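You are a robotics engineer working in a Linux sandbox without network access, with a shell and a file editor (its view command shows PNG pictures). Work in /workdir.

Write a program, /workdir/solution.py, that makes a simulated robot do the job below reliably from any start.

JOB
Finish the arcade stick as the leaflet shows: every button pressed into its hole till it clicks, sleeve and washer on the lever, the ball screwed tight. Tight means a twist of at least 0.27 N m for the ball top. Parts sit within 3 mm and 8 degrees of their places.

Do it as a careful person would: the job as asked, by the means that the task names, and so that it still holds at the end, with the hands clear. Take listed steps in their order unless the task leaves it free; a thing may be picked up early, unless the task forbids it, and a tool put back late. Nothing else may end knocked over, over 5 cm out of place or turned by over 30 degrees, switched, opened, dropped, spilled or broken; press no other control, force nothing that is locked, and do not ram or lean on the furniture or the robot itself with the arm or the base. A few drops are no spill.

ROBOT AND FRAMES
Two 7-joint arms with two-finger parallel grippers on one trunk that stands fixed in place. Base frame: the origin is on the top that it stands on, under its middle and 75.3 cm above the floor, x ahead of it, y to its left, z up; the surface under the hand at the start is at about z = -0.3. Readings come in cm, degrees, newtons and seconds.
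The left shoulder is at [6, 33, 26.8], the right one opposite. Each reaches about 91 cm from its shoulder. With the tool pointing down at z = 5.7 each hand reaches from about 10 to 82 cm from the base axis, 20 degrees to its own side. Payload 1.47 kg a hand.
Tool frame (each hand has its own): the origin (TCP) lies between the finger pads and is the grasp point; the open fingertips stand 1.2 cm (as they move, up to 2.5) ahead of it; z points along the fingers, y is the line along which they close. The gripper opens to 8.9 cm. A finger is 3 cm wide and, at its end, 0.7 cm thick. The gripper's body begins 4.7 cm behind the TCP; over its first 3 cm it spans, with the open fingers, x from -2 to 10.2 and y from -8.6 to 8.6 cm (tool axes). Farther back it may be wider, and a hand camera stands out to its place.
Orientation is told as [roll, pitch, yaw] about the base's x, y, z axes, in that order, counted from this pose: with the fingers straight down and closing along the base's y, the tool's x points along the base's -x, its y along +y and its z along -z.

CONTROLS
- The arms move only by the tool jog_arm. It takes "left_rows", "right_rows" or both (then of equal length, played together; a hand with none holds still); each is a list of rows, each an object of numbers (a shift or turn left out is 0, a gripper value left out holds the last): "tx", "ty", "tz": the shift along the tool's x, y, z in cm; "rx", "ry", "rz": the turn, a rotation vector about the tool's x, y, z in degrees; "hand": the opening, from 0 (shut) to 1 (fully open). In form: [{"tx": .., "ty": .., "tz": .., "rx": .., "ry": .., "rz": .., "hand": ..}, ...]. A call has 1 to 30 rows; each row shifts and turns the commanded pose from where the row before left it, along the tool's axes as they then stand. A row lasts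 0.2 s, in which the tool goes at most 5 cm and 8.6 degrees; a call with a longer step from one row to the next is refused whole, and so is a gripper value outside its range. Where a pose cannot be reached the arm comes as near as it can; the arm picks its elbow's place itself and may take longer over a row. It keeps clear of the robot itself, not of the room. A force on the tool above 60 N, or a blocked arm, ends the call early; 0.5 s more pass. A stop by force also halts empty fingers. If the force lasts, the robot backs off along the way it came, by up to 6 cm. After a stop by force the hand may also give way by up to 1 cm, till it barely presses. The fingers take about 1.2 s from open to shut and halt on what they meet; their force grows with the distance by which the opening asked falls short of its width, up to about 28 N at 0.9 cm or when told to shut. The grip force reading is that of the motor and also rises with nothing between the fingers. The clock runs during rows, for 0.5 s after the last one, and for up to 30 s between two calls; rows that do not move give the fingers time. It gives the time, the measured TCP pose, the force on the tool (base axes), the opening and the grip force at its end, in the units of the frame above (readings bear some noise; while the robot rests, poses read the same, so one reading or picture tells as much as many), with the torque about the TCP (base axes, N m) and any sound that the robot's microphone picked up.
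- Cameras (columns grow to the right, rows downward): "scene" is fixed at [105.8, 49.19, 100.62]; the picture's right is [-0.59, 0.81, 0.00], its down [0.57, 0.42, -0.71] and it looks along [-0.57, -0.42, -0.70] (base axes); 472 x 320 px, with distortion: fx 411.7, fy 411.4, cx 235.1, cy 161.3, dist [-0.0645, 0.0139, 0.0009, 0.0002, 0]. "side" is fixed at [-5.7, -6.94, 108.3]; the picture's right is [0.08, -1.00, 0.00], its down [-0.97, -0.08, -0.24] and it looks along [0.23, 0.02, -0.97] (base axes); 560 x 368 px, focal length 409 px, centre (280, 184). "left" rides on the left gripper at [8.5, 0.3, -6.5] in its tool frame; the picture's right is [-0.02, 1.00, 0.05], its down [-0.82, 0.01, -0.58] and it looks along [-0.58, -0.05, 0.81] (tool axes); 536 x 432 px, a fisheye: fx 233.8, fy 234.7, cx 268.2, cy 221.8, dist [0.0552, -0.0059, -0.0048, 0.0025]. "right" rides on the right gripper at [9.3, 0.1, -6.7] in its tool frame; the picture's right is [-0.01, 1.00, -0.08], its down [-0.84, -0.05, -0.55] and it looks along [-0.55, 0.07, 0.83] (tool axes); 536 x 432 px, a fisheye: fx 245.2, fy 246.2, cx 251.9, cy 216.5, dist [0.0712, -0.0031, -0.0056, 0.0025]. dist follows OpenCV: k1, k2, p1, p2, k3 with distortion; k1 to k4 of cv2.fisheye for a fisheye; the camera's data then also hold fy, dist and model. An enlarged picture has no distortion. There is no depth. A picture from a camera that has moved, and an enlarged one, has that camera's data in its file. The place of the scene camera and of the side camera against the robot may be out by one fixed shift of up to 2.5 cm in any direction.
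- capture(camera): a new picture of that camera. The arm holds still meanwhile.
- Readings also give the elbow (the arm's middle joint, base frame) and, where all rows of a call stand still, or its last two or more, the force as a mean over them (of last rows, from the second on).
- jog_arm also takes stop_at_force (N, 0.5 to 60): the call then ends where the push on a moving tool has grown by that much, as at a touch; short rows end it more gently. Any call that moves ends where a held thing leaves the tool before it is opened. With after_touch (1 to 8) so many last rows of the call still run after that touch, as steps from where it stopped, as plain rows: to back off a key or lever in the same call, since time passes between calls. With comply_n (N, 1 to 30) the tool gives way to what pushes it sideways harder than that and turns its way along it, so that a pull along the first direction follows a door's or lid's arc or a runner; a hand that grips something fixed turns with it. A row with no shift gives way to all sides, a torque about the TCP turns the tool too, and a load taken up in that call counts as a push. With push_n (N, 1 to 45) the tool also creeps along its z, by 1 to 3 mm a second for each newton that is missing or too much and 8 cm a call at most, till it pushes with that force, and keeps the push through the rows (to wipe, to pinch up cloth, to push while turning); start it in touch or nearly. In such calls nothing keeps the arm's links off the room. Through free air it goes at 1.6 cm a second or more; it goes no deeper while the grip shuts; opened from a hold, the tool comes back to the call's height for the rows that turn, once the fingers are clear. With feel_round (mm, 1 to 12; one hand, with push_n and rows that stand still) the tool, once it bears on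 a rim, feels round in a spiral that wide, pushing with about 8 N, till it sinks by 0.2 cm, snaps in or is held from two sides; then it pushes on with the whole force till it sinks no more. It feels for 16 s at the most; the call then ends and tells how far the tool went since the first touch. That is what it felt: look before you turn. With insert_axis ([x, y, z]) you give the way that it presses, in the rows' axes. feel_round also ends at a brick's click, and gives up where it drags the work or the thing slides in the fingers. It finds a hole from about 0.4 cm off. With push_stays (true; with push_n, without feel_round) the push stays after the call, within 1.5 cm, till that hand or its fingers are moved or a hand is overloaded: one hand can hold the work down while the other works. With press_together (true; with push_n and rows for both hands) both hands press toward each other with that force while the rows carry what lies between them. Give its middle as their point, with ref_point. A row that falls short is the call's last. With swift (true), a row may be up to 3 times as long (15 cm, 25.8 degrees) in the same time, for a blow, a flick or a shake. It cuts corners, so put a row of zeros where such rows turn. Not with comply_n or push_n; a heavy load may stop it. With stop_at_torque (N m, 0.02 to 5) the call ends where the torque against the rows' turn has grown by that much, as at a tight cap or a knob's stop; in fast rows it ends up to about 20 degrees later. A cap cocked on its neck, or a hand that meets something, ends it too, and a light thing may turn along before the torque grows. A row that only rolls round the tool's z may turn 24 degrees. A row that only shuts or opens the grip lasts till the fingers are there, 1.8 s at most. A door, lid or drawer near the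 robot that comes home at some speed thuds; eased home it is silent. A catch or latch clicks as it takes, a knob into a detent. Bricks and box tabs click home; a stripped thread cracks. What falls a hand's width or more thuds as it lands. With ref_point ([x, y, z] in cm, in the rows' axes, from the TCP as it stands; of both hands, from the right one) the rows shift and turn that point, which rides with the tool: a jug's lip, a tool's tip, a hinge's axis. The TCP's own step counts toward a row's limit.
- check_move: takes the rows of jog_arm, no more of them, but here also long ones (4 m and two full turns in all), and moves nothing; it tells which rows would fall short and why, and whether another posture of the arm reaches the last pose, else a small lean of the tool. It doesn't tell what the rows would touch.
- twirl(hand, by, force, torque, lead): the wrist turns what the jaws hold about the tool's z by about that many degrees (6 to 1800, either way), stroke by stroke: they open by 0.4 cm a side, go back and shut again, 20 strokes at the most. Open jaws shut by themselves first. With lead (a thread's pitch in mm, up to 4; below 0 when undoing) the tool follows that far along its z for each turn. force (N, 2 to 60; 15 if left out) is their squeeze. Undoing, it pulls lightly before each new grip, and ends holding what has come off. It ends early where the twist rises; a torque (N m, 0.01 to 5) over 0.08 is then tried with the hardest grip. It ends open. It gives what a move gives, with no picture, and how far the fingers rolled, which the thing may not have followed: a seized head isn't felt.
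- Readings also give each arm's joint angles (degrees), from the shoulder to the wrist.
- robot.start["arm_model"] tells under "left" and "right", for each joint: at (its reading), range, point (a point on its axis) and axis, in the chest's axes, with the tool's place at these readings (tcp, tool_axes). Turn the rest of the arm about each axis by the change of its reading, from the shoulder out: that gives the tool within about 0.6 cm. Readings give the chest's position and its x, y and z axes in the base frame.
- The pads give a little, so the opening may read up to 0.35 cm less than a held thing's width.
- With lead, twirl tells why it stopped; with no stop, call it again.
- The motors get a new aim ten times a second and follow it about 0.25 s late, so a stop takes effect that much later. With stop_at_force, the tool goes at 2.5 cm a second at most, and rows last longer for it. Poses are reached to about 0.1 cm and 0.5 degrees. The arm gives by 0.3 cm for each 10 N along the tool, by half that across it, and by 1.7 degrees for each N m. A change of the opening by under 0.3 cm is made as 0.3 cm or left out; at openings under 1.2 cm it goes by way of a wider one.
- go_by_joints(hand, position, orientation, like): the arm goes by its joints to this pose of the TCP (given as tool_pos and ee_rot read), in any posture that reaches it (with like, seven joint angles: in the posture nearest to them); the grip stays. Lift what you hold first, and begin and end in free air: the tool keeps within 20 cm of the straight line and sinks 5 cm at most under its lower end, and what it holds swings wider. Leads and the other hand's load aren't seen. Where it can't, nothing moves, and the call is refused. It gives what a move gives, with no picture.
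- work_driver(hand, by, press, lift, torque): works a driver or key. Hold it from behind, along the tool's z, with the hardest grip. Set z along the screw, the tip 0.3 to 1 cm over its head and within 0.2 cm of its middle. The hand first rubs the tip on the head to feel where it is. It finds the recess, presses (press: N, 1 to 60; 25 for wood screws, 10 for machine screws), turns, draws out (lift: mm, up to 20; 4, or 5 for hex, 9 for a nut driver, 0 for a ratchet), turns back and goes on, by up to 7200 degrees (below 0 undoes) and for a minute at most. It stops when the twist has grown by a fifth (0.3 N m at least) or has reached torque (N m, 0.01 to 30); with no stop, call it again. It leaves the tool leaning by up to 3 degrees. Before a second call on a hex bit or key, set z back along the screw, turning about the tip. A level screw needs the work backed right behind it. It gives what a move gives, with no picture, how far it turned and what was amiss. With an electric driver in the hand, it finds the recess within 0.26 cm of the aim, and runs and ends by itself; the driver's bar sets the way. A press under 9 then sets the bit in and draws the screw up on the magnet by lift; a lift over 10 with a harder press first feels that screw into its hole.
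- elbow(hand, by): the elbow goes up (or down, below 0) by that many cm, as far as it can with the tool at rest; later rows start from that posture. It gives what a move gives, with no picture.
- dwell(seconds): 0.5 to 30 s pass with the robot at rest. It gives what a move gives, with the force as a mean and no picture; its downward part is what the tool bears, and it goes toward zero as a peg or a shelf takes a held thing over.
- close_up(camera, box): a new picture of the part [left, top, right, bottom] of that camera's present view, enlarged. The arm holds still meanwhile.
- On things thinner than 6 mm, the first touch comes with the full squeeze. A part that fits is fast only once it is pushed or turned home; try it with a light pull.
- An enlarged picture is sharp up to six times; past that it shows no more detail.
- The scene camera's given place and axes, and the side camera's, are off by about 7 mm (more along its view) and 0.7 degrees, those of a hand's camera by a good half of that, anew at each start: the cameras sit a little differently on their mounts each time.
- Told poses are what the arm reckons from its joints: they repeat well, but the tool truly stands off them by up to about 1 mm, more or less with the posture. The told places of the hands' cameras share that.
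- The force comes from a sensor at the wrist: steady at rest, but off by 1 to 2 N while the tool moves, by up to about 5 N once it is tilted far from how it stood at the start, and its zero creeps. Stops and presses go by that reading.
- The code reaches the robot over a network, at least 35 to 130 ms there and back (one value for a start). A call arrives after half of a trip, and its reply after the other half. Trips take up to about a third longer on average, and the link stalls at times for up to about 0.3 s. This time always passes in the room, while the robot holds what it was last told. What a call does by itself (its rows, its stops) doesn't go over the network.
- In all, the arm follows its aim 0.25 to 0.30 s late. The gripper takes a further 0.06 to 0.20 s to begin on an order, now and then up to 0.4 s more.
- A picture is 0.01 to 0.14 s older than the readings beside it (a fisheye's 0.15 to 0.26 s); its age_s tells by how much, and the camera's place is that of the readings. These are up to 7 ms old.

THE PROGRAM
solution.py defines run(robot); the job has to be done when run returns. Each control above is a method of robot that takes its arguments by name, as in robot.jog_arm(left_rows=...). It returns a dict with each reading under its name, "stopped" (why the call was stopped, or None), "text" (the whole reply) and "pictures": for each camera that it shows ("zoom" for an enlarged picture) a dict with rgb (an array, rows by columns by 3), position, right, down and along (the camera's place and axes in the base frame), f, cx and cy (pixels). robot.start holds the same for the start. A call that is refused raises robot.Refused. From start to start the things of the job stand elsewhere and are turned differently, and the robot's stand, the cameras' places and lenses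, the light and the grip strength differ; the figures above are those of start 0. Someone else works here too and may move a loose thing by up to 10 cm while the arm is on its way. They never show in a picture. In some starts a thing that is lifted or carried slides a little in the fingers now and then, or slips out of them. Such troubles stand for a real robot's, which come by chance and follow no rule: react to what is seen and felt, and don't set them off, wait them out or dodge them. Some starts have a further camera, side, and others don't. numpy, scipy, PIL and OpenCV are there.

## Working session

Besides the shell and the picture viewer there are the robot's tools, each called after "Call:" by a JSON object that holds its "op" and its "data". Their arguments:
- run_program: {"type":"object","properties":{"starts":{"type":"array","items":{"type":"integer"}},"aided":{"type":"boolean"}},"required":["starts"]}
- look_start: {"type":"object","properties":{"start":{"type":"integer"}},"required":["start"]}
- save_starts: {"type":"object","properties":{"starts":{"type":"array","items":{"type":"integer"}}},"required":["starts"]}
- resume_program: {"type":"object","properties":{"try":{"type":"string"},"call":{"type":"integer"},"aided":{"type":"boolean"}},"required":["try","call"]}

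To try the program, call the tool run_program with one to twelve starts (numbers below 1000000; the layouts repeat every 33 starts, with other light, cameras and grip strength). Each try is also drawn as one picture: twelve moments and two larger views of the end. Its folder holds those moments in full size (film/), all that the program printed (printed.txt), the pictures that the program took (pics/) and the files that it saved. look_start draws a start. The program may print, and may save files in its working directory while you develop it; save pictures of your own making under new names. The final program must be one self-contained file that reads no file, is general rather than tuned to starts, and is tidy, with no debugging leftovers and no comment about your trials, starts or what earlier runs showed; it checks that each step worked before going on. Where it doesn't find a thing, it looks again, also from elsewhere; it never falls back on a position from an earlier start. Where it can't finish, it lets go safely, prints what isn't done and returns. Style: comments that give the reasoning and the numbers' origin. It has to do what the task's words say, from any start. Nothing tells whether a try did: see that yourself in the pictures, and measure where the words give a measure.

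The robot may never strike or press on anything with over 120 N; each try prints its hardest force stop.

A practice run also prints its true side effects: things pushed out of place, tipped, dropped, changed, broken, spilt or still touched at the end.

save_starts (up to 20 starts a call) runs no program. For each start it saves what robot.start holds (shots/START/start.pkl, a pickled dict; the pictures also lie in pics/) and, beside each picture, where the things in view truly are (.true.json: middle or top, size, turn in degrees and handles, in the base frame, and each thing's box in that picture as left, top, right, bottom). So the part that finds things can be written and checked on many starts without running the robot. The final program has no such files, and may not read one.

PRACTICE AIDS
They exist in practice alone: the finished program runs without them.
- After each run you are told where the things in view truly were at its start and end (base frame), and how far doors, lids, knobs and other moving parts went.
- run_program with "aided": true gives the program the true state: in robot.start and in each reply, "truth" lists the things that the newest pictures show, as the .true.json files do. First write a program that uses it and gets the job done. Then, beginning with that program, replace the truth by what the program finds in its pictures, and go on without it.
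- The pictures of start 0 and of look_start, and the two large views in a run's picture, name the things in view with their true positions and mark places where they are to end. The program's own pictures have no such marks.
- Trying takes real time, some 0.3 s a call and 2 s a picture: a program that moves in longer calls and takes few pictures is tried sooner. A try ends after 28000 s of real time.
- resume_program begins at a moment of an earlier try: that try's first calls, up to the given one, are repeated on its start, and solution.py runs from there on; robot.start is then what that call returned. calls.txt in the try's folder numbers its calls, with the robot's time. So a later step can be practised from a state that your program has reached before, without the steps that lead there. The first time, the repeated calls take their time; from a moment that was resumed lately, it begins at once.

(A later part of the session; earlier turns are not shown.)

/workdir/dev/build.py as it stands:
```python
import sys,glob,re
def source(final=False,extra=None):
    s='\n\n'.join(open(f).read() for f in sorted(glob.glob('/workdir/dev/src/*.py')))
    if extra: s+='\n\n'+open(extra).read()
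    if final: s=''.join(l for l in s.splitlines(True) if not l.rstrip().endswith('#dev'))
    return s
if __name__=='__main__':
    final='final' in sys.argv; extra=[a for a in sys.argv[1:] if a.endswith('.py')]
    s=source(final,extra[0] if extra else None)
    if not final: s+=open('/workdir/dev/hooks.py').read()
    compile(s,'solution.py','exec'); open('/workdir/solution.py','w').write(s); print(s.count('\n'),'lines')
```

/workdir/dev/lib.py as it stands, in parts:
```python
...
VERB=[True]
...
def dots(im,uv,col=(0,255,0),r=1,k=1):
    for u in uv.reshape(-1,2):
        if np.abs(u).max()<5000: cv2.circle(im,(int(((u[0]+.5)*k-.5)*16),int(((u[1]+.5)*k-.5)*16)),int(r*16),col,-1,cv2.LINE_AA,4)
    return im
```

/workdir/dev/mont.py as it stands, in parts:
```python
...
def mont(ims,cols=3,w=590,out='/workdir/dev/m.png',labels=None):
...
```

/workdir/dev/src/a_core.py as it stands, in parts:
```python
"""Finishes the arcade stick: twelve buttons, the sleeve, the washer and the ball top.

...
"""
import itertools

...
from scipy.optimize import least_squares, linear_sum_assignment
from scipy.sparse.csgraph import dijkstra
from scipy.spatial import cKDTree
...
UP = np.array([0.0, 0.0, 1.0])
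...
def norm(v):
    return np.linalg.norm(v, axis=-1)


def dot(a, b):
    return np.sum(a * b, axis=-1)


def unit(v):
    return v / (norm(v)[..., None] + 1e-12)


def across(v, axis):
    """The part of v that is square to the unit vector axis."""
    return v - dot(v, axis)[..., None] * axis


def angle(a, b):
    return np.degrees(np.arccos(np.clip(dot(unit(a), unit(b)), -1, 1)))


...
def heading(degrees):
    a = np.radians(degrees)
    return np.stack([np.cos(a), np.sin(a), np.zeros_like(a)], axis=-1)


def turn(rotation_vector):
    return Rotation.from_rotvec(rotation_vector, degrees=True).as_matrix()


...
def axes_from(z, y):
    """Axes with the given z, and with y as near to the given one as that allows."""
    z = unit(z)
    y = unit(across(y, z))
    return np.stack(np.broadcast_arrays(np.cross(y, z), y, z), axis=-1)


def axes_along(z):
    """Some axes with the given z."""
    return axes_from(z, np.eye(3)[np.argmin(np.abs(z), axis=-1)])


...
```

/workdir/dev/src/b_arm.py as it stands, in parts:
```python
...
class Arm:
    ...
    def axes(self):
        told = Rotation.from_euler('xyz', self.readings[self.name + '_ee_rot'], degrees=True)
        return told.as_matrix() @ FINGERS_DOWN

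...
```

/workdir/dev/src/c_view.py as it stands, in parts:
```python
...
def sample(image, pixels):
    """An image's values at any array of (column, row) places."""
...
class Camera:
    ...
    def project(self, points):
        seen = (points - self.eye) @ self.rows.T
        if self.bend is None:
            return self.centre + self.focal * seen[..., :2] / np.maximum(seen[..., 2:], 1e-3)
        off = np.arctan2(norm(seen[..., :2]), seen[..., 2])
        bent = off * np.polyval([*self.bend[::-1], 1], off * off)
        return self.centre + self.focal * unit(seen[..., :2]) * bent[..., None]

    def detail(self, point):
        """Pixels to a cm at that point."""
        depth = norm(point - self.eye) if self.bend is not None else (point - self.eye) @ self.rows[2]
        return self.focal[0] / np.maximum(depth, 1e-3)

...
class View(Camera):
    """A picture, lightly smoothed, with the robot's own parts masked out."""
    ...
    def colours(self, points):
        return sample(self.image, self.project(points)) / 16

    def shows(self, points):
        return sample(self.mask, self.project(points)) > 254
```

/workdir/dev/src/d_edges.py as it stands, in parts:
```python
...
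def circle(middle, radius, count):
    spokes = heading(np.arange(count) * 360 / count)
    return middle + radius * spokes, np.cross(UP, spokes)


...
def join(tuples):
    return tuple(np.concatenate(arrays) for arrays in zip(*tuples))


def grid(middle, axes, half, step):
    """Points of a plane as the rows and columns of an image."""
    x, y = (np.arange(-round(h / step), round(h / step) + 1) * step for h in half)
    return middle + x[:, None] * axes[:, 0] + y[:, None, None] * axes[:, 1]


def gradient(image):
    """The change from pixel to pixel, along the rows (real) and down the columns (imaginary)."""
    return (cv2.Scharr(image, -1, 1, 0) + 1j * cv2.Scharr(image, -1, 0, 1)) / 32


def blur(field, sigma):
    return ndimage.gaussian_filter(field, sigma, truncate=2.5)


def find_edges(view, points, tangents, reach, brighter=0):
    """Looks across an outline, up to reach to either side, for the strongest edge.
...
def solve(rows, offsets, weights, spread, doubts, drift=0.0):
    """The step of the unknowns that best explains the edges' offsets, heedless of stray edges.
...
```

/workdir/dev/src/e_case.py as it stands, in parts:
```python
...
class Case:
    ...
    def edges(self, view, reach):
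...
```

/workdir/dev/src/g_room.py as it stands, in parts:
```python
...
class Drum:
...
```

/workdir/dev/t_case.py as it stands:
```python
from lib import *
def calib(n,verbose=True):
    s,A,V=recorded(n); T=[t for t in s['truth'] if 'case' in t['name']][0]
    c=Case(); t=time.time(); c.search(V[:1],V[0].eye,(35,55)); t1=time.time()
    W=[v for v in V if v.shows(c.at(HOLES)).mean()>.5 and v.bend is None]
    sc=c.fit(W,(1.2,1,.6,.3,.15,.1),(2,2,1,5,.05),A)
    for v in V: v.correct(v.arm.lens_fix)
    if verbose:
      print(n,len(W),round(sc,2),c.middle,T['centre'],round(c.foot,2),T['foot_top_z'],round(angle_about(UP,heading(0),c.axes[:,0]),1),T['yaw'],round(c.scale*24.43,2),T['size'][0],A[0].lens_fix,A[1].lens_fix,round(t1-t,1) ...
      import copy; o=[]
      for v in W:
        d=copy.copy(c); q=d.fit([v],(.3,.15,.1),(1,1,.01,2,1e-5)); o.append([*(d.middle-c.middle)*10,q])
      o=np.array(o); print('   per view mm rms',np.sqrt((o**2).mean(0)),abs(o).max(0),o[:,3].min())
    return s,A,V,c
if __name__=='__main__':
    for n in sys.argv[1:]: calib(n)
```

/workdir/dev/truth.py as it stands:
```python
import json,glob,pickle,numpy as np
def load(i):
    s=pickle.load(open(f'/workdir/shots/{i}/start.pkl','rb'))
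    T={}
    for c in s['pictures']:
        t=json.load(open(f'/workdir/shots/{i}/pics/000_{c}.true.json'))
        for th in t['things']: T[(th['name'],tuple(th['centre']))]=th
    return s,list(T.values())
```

View /workdir/dev/m.png

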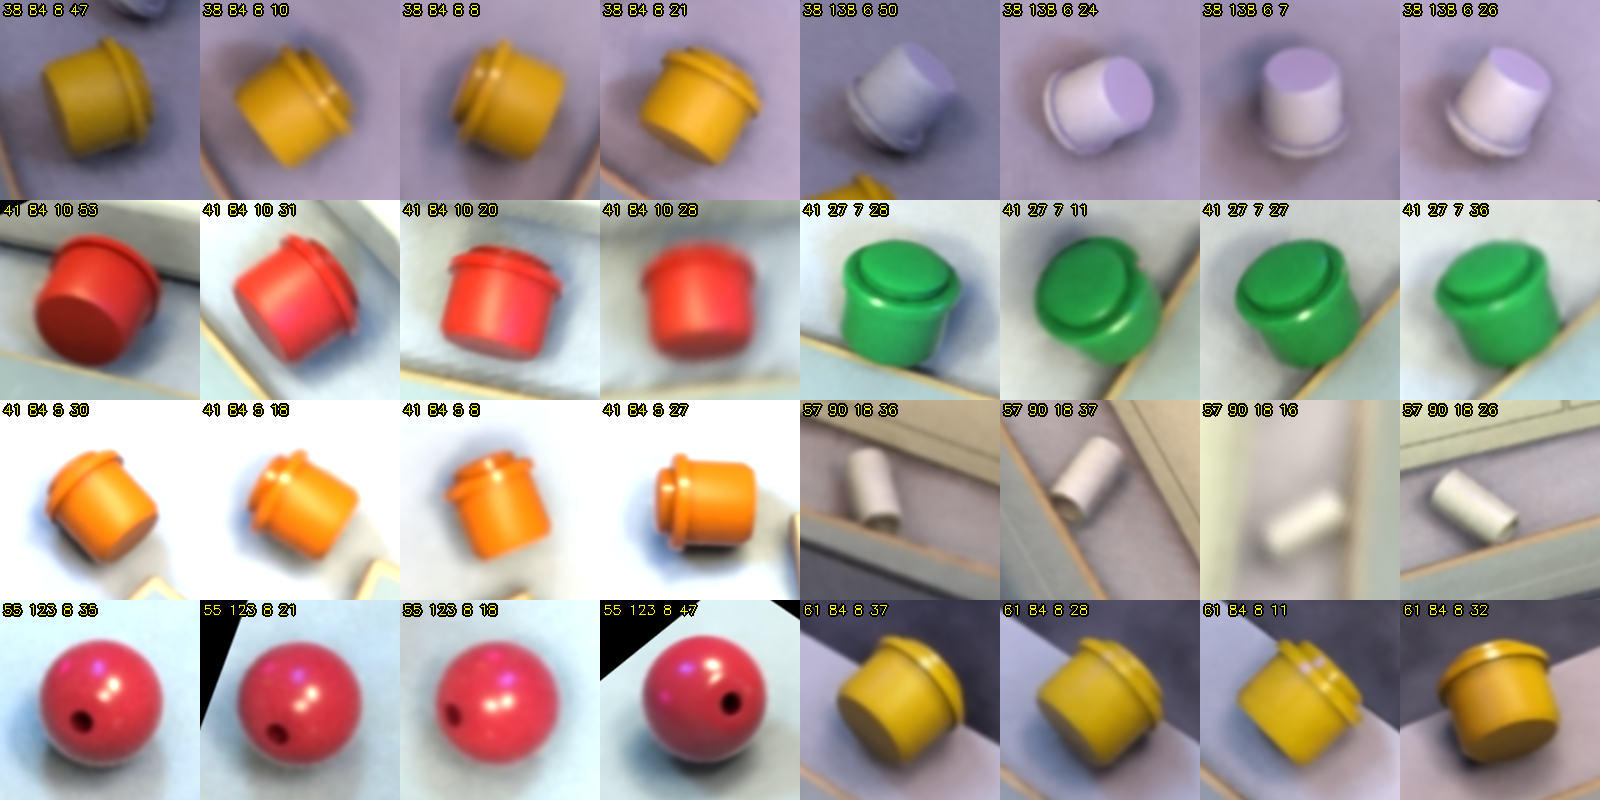

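```bash
cd /workdir/dev && git init -q . 2>/dev/null; mv src/g_room.py src/h_room.py && sed -i 's/^import itertools/import copy\nimport functools\nimport itertools/' src/a_core.py && cat > src/g_parts.py <<'E'
# ------------------------------------------------------------------------------------ the parts


class Shape:
    """A kind of part.  All are round: profile is (radius, height) from the foot to the top.

    rings are edges within the silhouette: (radius, height, brighter side as for find_edges).
    """

    def __init__(self, name, scale, profile, rings, two_way=False):
        self.name, self.two_way = name, two_way  # two_way: either end may be the top
        self.radii, heights = np.transpose(profile) * scale
        self.radius, self.height = self.radii.max(), heights[-1]
        self.heights = heights - self.height / 2
        self.rings = [(r * scale, h * scale - self.height / 2, side) for r, h, side in rings]

    def depth(self, axis):
        """How far the lowest point lies under the middle."""
        cos = axis[..., 2, None]
        return np.max(self.radii * np.sqrt(np.abs(1 - cos * cos)) - self.heights * cos, axis=-1)

    def contains(self, points):
        bound = np.interp(points[..., 2], self.heights, self.radii, left=0, right=0)
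        return norm(points[..., :2]) < bound - 0.004

    @functools.lru_cache(maxsize=4096)
    def outline(self, slant, distance):
        """Points, tangents and brighter sides, seen from slant degrees off the axis towards x."""
        eye, spacing = distance * turn([0, slant, 0]) @ UP, self.radius / 15 + 0.06
        hoops = [(r, h, 0) for r, h in zip(self.radii, self.heights)] + self.rings
        pieces = [(circle(h * 1.002 * UP, r, int(np.pi * r / spacing + 2) * 2), side)
                  for r, h, side in hoops]
        for (r0, h0), (r1, h1) in itertools.pairwise(zip(self.radii, self.heights)):
            # Between two hoops, the silhouette is the line where the sight grazes the cone.
            cos = (r0 + (eye[2] - h0) * (r1 - r0) / (h1 - h0)) / max(eye[0], 1e-6)
            for sign in (1, -1) if abs(cos) < 1 else ():
                spoke, count = heading(sign * np.degrees(np.arccos(cos))), np.hypot(r1 - r0, h1 - h0) / spacing
                a, b = r0 * spoke + h0 * UP, r1 * spoke + h1 * UP
                points = np.linspace(a, b, 2 * round(count) + 1)[1::2]
                pieces.append(((points, np.broadcast_to(unit(b - a), points.shape)), 0))
        points, tangents, brighter = join((*piece, np.full(len(piece[0]), side)) for piece, side in pieces)
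        sight, steps = unit(eye - points), np.arange(-3.625, 3.7, 0.05)
        inside = self.contains(points[:, None] + steps[:, None] * sight[:, None])
        shown = ~np.any(inside & ((steps > 0.1) | (brighter[:, None] == 0)), axis=1)
        outward = np.where(brighter[:, None] == 0, points, across(points, UP))
        tangents = tangents * np.sign(dot(np.cross(tangents, sight), outward))[:, None]
        return points[shown], tangents[shown], brighter[shown]

    def outline_from(self, sight, axis):
        """The outline round the part's middle, as an eye that far off sees it."""
        slant = round(float(angle(sight, axis)))
        points, tangents, brighter = self.outline(slant, 1.5 ** round(np.log(norm(sight)) / np.log(1.5)))
        frame = axes_from(axis, np.cross(axis, sight) + 1e-9)
        return points @ frame.T, tangents @ frame.T, brighter


def kit_shapes(scale):
    def button(name, body, flange, cap):
        profile = [(body, 0), (body, 1.76), (flange, 1.77), (flange, 1.97), (flange - 0.08, 2.06),
                   (cap, 2.07), (cap, 2.38), (cap - 0.14, 2.49), (cap / 2, 2.56), (0.1, 2.59)]
        return Shape(name, scale, profile, [(cap + 0.04, 2.075, 1)])

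    globe = [(1.665 * sin, 1.515 - 1.665 * cos) for cos, sin, _ in heading(np.linspace(24.5, 176, 15))]
    return {'small': button('small button', 1.07, 1.265, 0.89),
            'large': button('large button', 1.36, 1.55, 1.17),
            'sleeve': Shape('sleeve', scale, [(0.6, 0), (0.6, 2.27)], [(0.45, 0, 1), (0.45, 2.27, 1)], True),
            'washer': Shape('washer', scale, [(1.75, 0), (1.75, 0.2)], [(0.65, 0, -1), (0.65, 0.2, -1)], True),
            'ball': Shape('ball top', scale, globe, [])}


class Part:
    """A part's middle and the way that its top points."""

    def __init__(self, shape, middle, axis=UP):
        self.shape, self.middle, self.axis = shape, middle, axis
        self.score, self.colour = 0.0, None

    @property
    def tilt(self):
        return angle(self.axis, UP)

    @property
    def foot(self):
        return self.middle - self.shape.height / 2 * self.axis

    def solids(self):
        return [Drum(self.middle, self.axis, self.shape.radius, self.shape.height)]

    def fit(self, views, reaches, doubt=(0.5, 0.5, 0.5), tilt_doubt=15):
        """Fits the pose to the views.  The score is the share of the outline that lies on edges."""
        drift, sideways = np.zeros(5), axes_along(self.axis)[:, :2]
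        doubts = [*doubt, *[tilt_doubt if self.shape.rings else 0.01] * 2]
        for reach in reaches:
            equations = []
            for index, view in enumerate(views):
                spokes, tangents, brighter = self.shape.outline_from(view.eye - self.middle, self.axis)
                points = self.middle + spokes
                normals, offsets, weights = find_edges(view, points, tangents, reach, brighter)
                rows = np.hstack([normals, np.radians(np.cross(spokes, normals)) @ sideways])
                equations.append((rows, offsets, weights, view.shows(points), np.full(len(rows), index)))
            rows, offsets, weights, shown, source = join(equations)
            step = solve(rows, offsets, weights, reach / 3, doubts, drift)
            drift += step
            self.middle, self.axis = self.middle + step[:3], turn(sideways @ step[3:]) @ self.axis
        # Each view's place is off by up to a mm or two, so each may shift the outline a little.
        shares = []
        for own in (source == index for index in range(len(views))):
            left = (offsets - rows @ step)[own]
            left -= rows[own, :3] @ solve(rows[own, :3], left, weights[own], 0.05, [0.05] * 3)
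            shares.append(np.sum(weights[own] / (1 + (left / 0.04) ** 4)) / max(shown[own].sum(), 20))
        self.score = np.mean(np.sort(shares)[len(shares) // 4:])  # a quarter may be hidden
        return self.score


def edge_field(view, plane):
    """The edges on a plane: the direction, doubled so that sides don't matter, and 0 to 1 for size."""
    slope = gradient(view.colours(plane) @ OPPONENT.astype(np.float32))
    pixels = min(norm(plane[0, 1] - plane[0, 0]) * view.detail(plane.mean(axis=(0, 1))), 2)
    doubled = np.sum(slope * slope, axis=-1)
    return doubled / (np.abs(doubled) + (1.6 * view.grain * pixels) ** 2) * view.shows(plane)


def round_spots(views, middle, half, heights):
    """Places, best first, that have edges all round them at a part's size in every view."""
    step = 0.15
    offsets = grid(0, np.eye(3), (2.1, 2.1), step) @ (1, 1j, 0)
    places = np.array([grid(np.append(middle[:2], z), np.eye(3), half, 2 * step) for z in heights])
    total, seen = np.zeros(places.shape[:3] + (2,)), np.zeros(places.shape[:3] + (1,))
    level = np.mean(heights)
    for view in views:
        row, column = np.nonzero(view.shows(places[len(heights) // 2, ::4, ::4]))
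        if len(row) < 9:
            continue
        window = np.s_[:, 4 * row.min():4 * row.max() + 2, 4 * column.min():4 * column.max() + 2]
        low, high = places[window][0, 0, 0, :2], places[window][0, -1, -1, :2]
        plane = grid(np.append((low + high) / 2, level), np.eye(3), (high - low) / 2 + 2.5, step)
        field, answers = edge_field(view, plane), []
        for inner, outer in ((0.4, 1.2), (1.1, 1.9)):
            # Round a part the edges face its middle.  A straight edge does so in part, but unlike
            # them it has a mean direction, which is taken off.
            ring = ((np.abs(offsets) > inner) & (np.abs(offsets) < outer)) / (np.abs(offsets) + step)
            facing = fftconvolve(field, ring * np.exp(-2j * np.angle(offsets)), 'same').real
            answers.append(facing - 0.5 * np.abs(fftconvolve(field, ring, 'same')))
        rays = places[window] - view.eye
        onto = view.eye + rays * (level - view.eye[2]) / rays[..., 2:]
        shown = view.shows(places[window])[..., None]
        total[window] += shown * sample(np.dstack(answers), (onto - plane[0, 0])[..., :2] / step)
        seen[window] += shown
    score = np.max(total / (seen + 0.5), axis=-1)
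    best = score.max(axis=0)
    row, column = np.nonzero((best == ndimage.maximum_filter(best, 7)) & (best > 6))
    order = np.argsort(-best[row, column])
    round_spots.scores = best[row, column][order]  #dev
    return places[score.argmax(axis=0)[row, column], row, column][order]


def directions(tilts, apart):
    """Unit vectors at these tilts from the vertical, about so many degrees apart."""
    rings = [(tilt, max(round(360 * np.sin(tilt) / apart), 1)) for tilt in np.radians(tilts)]
    return np.vstack([circle(np.cos(tilt) * UP, np.sin(tilt), count)[0] for tilt, count in rings])


class Spot:
    """The edges round one place in several views, to try poses of parts against."""
    STEP, HALF = 0.08, 56  # in cm and in pixels: room for the largest part at the farthest shift

    def __init__(self, views, place):
        self.views, self.place = views, place
        self.frames = [axes_along(place - view.eye) for view in views]
        planes = [grid(place, frame, [self.STEP * self.HALF] * 2, self.STEP) for frame in self.frames]
        self.fields = [blur(edge_field(*pair), 1.2).astype(np.complex64).ravel() for pair in zip(views, planes)]

    def guesses(self, shape, axes, levels, count):
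        """The best poses near the place among those with these axes, resting on these levels."""
        shifts = np.vstack([grid((level - self.place[2]) * UP, np.eye(3), (1, 1), 0.2).reshape(-1, 3)
                            for level in levels])
        scores, stride = np.zeros((len(axes), len(shifts))), (1, 2 * self.HALF + 1)
        for view, frame, field in zip(self.views, self.frames, self.fields):
            moves = np.round(shifts @ frame[:, :2] / self.STEP + self.HALF).astype(int) @ stride
            for score, axis, depth in zip(scores, axes, shape.depth(axes)):
                spokes, tangents, _ = shape.outline_from(view.eye - self.place, axis)
                pixels = np.round((spokes + depth * UP) @ frame[:, :2] / self.STEP).astype(int) @ stride
                wanted = -np.exp(-2j * np.angle(tangents @ frame @ (1, 1j, 0))).astype(np.complex64)
                score += (field.take(moves[:, None] + pixels, mode='clip') @ wanted).real / len(pixels)
        return [Part(shape, self.place + shifts[scores[i].argmax()] + shape.depth(axes[i]) * UP, axes[i])
                for i in np.argsort(-scores.max(axis=1))[:count]]
E
sed -i 's/^from scipy.sparse.csgraph/from scipy.signal import fftconvolve\nfrom scipy.sparse.csgraph/' src/a_core.py
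cat >> lib.py <<'E'
def kind(t):
    n=t['name']; return 'small' if 'small' in n else 'large' if 'large' in n else 'sleeve' if 'sleeve' in n else 'washer' if 'washer' in n else 'ball' if 'ball' in n else 'case'
def crop(v,p,parts=(),half=2.6,px=200,gain=1.2):
    fr=axes_from(p-v.eye,-UP+1e-3); st=2*half/px; g=grid(p,fr,(half,half),st); im=np.clip(v.colours(g)[...,::-1]*gain,0,255).astype('u1').copy(); im[~v.shows(g),1]//=2
    for q in parts:
        P=q.middle+q.shape.outline_from(v.eye-q.middle,q.axis)[0]; r=(P-v.eye)@fr; dots(im,r[:,:2]/r[:,2:]*norm(p-v.eye)/st+g.shape[0]//2,(255,255,0),.8)
    return im
E
python3 - <<'E'
from t_case import *
VERB[0]=False; ims=[];lab=[]
for n in (38,57):
    s,A,V,c=calib(n,False); Z=[v for v in V if v.bend is None]; K=kit_shapes(c.scale); tb=c.foot-.95; t0=time.time()
    S=round_spots(Z,c.middle,(50,50),tb+np.array([.6,1.3,2,2.8])); print(len(S),time.time()-t0,round_spots.scores[::10])
    for t in s['truth'][1:]:
        p=np.array(t['centre']); d=norm((S-p)[:,:2]); i=d.argmin(); t0=time.time()
        W=[v for v in Z if v.shows(S[i]+circle(0,1.8,8)[0]).all()]; W=sorted(W,key=lambda v:-v.detail(p))[:8]
        sp=Spot(W,S[i]); ax=directions([0],20) if t['tilt']<10 or kind(t)=='ball' else directions(range(0,181,21),21)
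        G=sp.guesses(K[kind(t)],ax,[tb,c.foot] if kind(t)!='washer' else [c.foot+1.15],3); t1=time.time()
        for g in G: g.fit(W,(.3,.2,.15))
        g=max(G,key=lambda g:g.score); print(t['name'][:14],i,round(round_spots.scores[i]),S[i]-p,len(W),'|',g.middle-p,round(g.tilt),t['tilt'],round(g.score,2),round(t1-t0,2),round(time.time()-t1,2))
        ims.append(crop(max(W,key=lambda v:angle(v.eye-p,UP)),p,[g])); lab.append(round(g.score,2))
mont(ims,8,200,labels=lab)
E
```

```text
397 2.3267855644226074 [150.56 116.66  54.32  40.65  34.22  29.17  27.01  22.77  20.49  19.35  17.69  16.41  15.16  14.4   13.82  13.08  12.08  11.85  11.68  11.28  10.99  10.85  10.46  10.14
   9.88   9.57   9.44   9.07   8.74   8.51   8.11   7.83   7.56   7.42   7.31   7.12   6.88   6.6    6.38   6.07]
shaft sleeve 19 55 [-0.    0.1   0.87] 8 | [-0.01  0.02  0.06] 0 0 0.71 0.03 0.02
dust washer 14 86 [-0.    0.2  -0.03] 8 | [-0.    0.05  0.18] 2 0 0.47 0.03 0.02
large red push 2 147 [-0.    0.1   0.77] 6 | [-0.    0.08  0.1 ] 2 0 0.77 0.04 0.05
large yellow p 9 118 [0.1  0.2  0.67] 8 | [0.09 0.19 0.15] 172 84 0.28 1.02 0.08
large green pu 7 121 [-0.1   0.2   0.67] 8 | [-0.02  0.04  0.14] 0 0 0.81 0.02 0.02
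large blue pus 3 146 [-0.1  -0.    0.67] 8 | [-0.06  0.04  0.16] 2 0 0.82 0.02 0.02
large blue pus 4 139 [-0.   -0.    0.67] 8 | [-0.07 -0.02  0.16] 2 0 0.75 0.02 0.03
large red push 0 151 [-0.   -0.    0.67] 8 | [-0.05  0.06  0.15] 3 0 0.67 0.03 0.02
large yellow p 5 138 [0.1  0.1  0.67] 8 | [-0.08 -0.02  0.22] 2 0 0.79 0.02 0.02
large green pu 8 119 [-0.   -0.1   0.67] 8 | [-0.04 -0.01  0.18] 1 0 0.81 0.02 0.02
small white pu 15 85 [0.1  0.3  0.67] 8 | [ 0.01 -0.02  0.14] 1 0 0.69 0.05 0.04
small orange p 11 113 [-0.5   0.3   1.57] 8 | [0.01 0.07 0.1 ] 2 0 0.85 0.03 0.04
small orange p 10 117 [-0.1  -0.2   0.67] 7 | [-0.05 -0.03  0.13] 2 0 0.83 0.03 0.03
small white pu 13 89 [ 0.3  -0.    0.67] 6 | [ 0.15  0.11 -0.13] 143 138 0.67 1.12 0.07
ball top 1 149 [-0.    0.1   0.47] 7 | [-0.04  0.03 -0.05] 0 0 0.61 0.04 0.01
410 2.285449266433716 [145.43 106.38  50.58  40.67  32.92  27.82  24.47  23.13  21.76  20.21  17.29  16.32  15.63  14.92  14.42  13.46  12.98  12.35  11.74  11.07  10.71  10.35  10.03   9.68
   9.41   9.23   8.9    8.51   8.19   8.07   7.86   7.62   7.41   7.18   6.99   6.84   6.7    6.58   6.49   6.31   6.14]
shaft sleeve 67 23 [-0.03 -0.74  0.01] 8 | [ 0.21 -0.67  0.03] 96 90 0.52 0.35 0.05
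dust washer 12 100 [-0.03  0.06 -0.19] 8 | [-0.05  0.1   0.02] 2 0 0.58 0.03 0.03
large red push 5 134 [-0.03  0.26  0.61] 8 | [-0.15  0.04  0.12] 0 0 0.75 0.04 0.03
large yellow p 1 144 [0.07 0.06 0.61] 8 | [-0.08  0.07  0.11] 1 0 0.82 0.05 0.04
large green pu 4 136 [0.07 0.26 0.71] 7 | [-0.14  0.14  0.07] 0 0 0.82 0.03 0.02
large blue pus 3 137 [ 0.07 -0.04  0.61] 8 | [-0.07  0.13  0.16] 1 0 0.8 0.02 0.02
large blue pus 2 137 [ 0.07 -0.04  0.71] 7 | [-0.02  0.1  -0.05] 2 0 0.69 0.03 0.03
large red push 9 120 [-0.03  0.16  0.71] 7 | [-0.1   0.07  0.18] 1 0 0.79 0.02 0.02
large yellow p 6 130 [-0.03  0.06  0.61] 8 | [-0.08  0.15  0.14] 2 0 0.76 0.03 0.03
large green pu 7 128 [-0.13 -0.14  0.61] 8 | [0.02 0.1  0.08] 1 0 0.67 0.02 0.02
small white pu 13 98 [0.07 0.06 0.61] 8 | [-0.04  0.15  0.1 ] 1 0 0.66 0.04 0.04
small orange p 11 106 [-0.23  0.06  0.61] 8 | [-0.13  0.05  0.14] 0 0 0.81 0.04 0.02
small orange p 10 106 [-0.13  0.26  0.61] 8 | [0.04 0.13 0.11] 2 0 0.79 0.04 0.03
small white pu 15 79 [0.07 0.16 0.61] 8 | [-0.11  0.08  0.16] 1 0 0.68 0.03 0.03
ball top 0 145 [-0.13  0.06  0.41] 8 | [-0.13  0.1  -0.08] 0 0 0.6 0.04 0.02
```

View /workdir/dev/m.png

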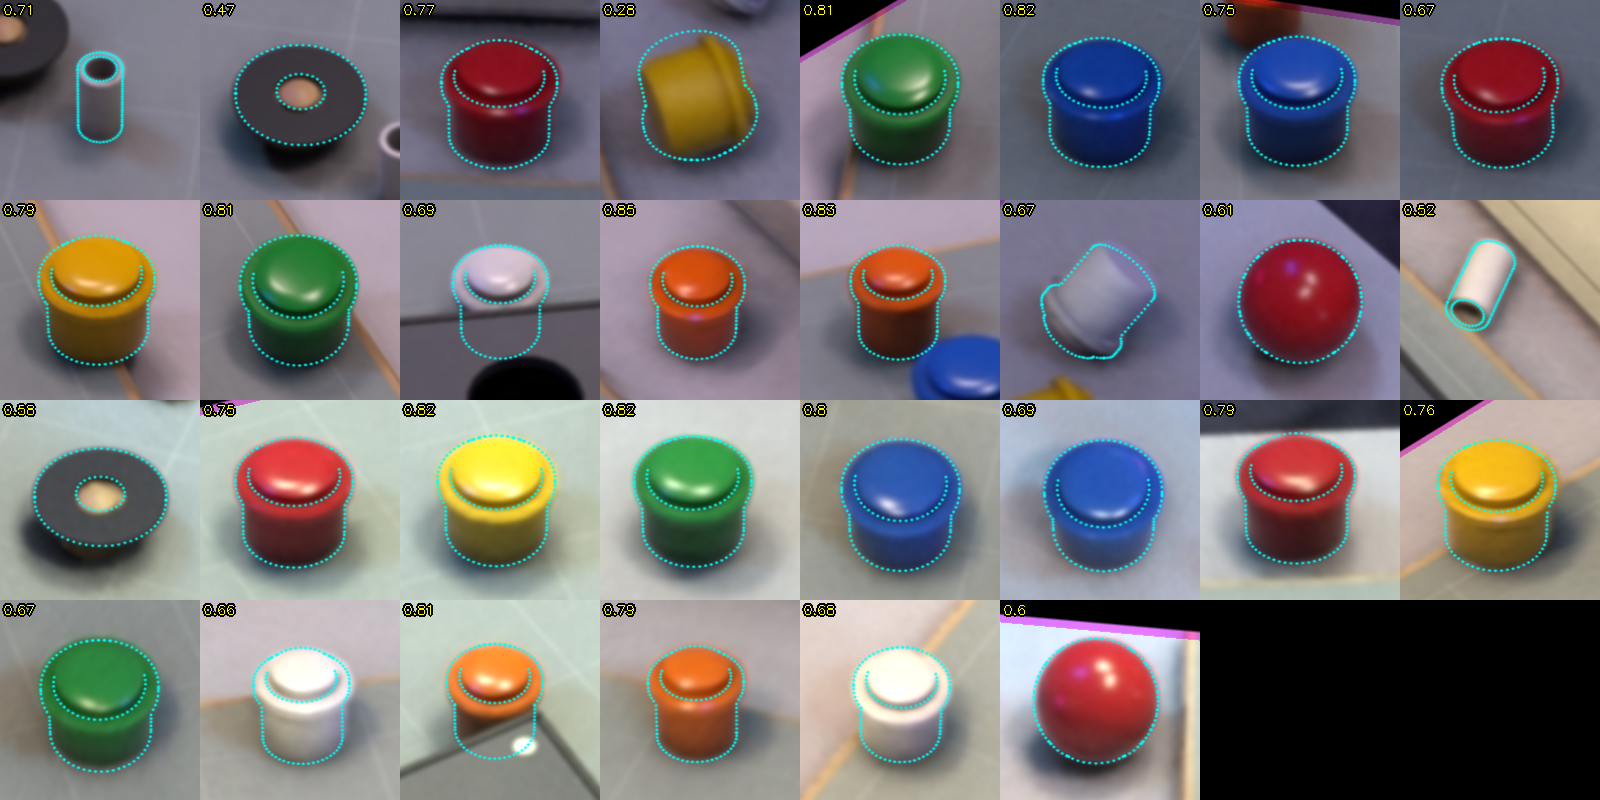

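```bash
cd /workdir/dev && cat > t_prof.py <<'E'
from t_case import *
VERB[0]=False
class FA: lens_fix=None
def old(run,idx):
    L=pickle.load(open(f'/workdir/runs/{run}/log.pkl','rb')); return [View(arm,L[i],np.zeros((0,4))) for i in idx],[L[i] for i in idx]
x=np.load('x3b.npy'); arm=FA(); arm.lens_fix=x[4:10]
Vc,_=old('007_start3',range(12)); c=Case(); c.middle=x[:3].copy(); c.axes=turn(x[3]*UP); print(c.fit([v for v in Vc if v.bend is None],(1,.6,.3,.15,.1),(2,2,1,5,.05),[arm]),c.middle,c.scale,arm.lens_fix,x[4:10])
V,L=old('005_start3',range(20,38)); _,T=load(3); data=[]
for i in range(0,18,2):
    t=min([t for t in T if t['name']==L[i]['tag']],key=lambda t:norm(V[i].project(np.array(t['centre']))-268)); data.append([kind(t),c.scale,V[i:i+2],np.array(t['centre']),UP,.01,2,t])
for n in (41,61,38):
    s,A,W,cc=calib(n,False); K=kit_shapes(cc.scale)
    for t in s['truth']:
        if t['tilt']>10:
            p=np.array(t['centre']); Z=sorted([v for v in W if v.bend is None and v.shows(p+circle(0,2,8)[0]).all()],key=lambda v:-v.detail(p))[:5]
            G=Spot(Z,p).guesses(K[kind(t)],directions([t['tilt']],10),[cc.foot-.95],2); [g.fit(Z,(.3,.2,.15)) for g in G]; g=max(G,key=lambda g:g.score); data.append([kind(t),cc.scale,Z,g.middle,g.axis,15,1,t])
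P=dict(bL=1.36,fL=1.55,cL=1.17,bS=1.07,fS=1.265,cS=.89,h1=1.77,h2=1.97,h3=2.06,ch=.08,h4=2.38,rr=.14,h5=2.49,h6=2.56,gap=.04,cf=0.03,so=.6,si=.45,sh=2.27,wo=1.75,wi=.65,wh=.2,br=1.665)
def shape(k,sc,P):
    globals().update(P)
    if k in('small','large'):
        b,f,c=(bL,fL,cL) if k=='large' else (bS,fS,cS)
        return Shape(k,sc,[(b-cf,0),(b,.15),(b,h1-.01),(f,h1),(f,h2),(f-ch,h3),(c,h3+.01),(c,h4),(c-rr,h5),(c/2,h6),(.1,h6+.02)],[(c+gap,h3+.015,1)])
    if k=='sleeve': return Shape(k,sc,[(so,0),(so,sh)],[(si,0,1),(si,sh,1)])
    if k=='washer': return Shape(k,sc,[(wo,0),(wo,wh)],[(wi,0,-1),(wi,wh,-1)])
    return Shape(k,sc,[(br*s,br*.91-br*c) for c,s,_ in heading(np.linspace(24.5,176,15))],[])
def total(P,kinds,show=False):
    tot=0; ims=[];lab=[]
    for d in data:
        k,sc,Z,m,ax,td,w,t=d
        if k not in kinds: continue
        q=Part(shape(k,sc,P),m,ax); q.fit(Z,(.3,.2,.1,.1) if show else (.1,.1),tilt_doubt=td)
        if show: d[3],d[4]=q.middle,q.axis; ims+=[crop(Z[0],q.middle,[q],2.1,270)]; lab+=['%.2f dz%.2f'%(q.score,q.middle[2]-t['centre'][2])]
        for v in Z:
            sp,tg,b=q.shape.outline_from(v.eye-q.middle,q.axis); n,o,ww=find_edges(v,q.middle+sp,tg,.1,b); o=o-n@solve(n,o,ww,.03,[.04]*3); tot+=w*np.mean(ww/(1+(o/.025)**2))/len(Z)
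    if show: mont(ims,6,270,labels=lab)
    return tot
allk=['small','large','sleeve','washer','ball']; total(P,allk,True)
for step in (.04,.02,.02,.01):
    for key in P:
        kinds=['large'] if key[-1]=='L' else ['small'] if key[-1]=='S' else ['sleeve'] if key[0]=='s' else ['washer'] if key[0]=='w' else ['ball'] if key=='br' else allk[:2]
        best=total(P,kinds)
        for sg in(1,-1):
            for _ in range(3):
                Q=dict(P); Q[key]=round(P[key]+sg*step,3)
                if not(Q['h1']<Q['h2']<Q['h3']<Q['h4']-.02 and Q['h4']<Q['h5']<Q['h6']): break
                v=total(Q,kinds)
                if v>best: best,P=v,Q
                else: break
    print(total(P,allk,True),P)
E
time python3 t_prof.py
```

```text
0.9384546853355195 [53.36  5.67  4.41] 0.9986525337944576 [ 0.05 -0.35 -0.24  0.07  0.12 -0.06] [ 0.03 -0.37 -0.29  0.08  0.15 -0.15]
15.224883699883193 {'bL': 1.36, 'fL': 1.59, 'cL': 1.17, 'bS': 1.07, 'fS': 1.305, 'cS': 0.89, 'h1': 1.81, 'h2': 1.97, 'h3': 2.06, 'ch': 0.08, 'h4': 2.34, 'rr': 0.22, 'h5': 2.49, 'h6': 2.52, 'gap': 0.04, 'cf': 0.07, 'so': 0.6, 'si': 0.45, 'sh': 2.23, 'wo': 1.79, 'wi': 0.65, 'wh': 0.16, 'br': 1.665}
16.115213710693805 {'bL': 1.38, 'fL': 1.57, 'cL': 1.17, 'bS': 1.11, 'fS': 1.285, 'cS': 0.89, 'h1': 1.87, 'h2': 1.97, 'h3': 2.06, 'ch': 0.08, 'h4': 2.34, 'rr': 0.22, 'h5': 2.49, 'h6': 2.52, 'gap': 0.04, 'cf': 0.09, 'so': 0.62, 'si': 0.45, 'sh': 2.21, 'wo': 1.81, 'wi': 0.65, 'wh': 0.12, 'br': 1.665}
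16.30523361384942 {'bL': 1.4, 'fL': 1.57, 'cL': 1.17, 'bS': 1.11, 'fS': 1.285, 'cS': 0.89, 'h1': 1.87, 'h2': 1.97, 'h3': 2.04, 'ch': 0.06, 'h4': 2.34, 'rr': 0.18, 'h5': 2.49, 'h6': 2.52, 'gap': 0.04, 'cf': 0.09, 'so': 0.62, 'si': 0.45, 'sh': 2.21, 'wo': 1.81, 'wi': 0.65, 'wh': 0.12, 'br': 1.665}
16.400290398031903 {'bL': 1.39, 'fL': 1.57, 'cL': 1.17, 'bS': 1.11, 'fS': 1.285, 'cS': 0.89, 'h1': 1.88, 'h2': 1.97, 'h3': 2.04, 'ch': 0.06, 'h4': 2.34, 'rr': 0.18, 'h5': 2.49, 'h6': 2.52, 'gap': 0.04, 'cf': 0.08, 'so': 0.61, 'si': 0.46, 'sh': 2.21, 'wo': 1.81, 'wi': 0.65, 'wh': 0.12, 'br': 1.665}
real	1m2.754s
user	1m5.852s
sys	0m0.658s
```

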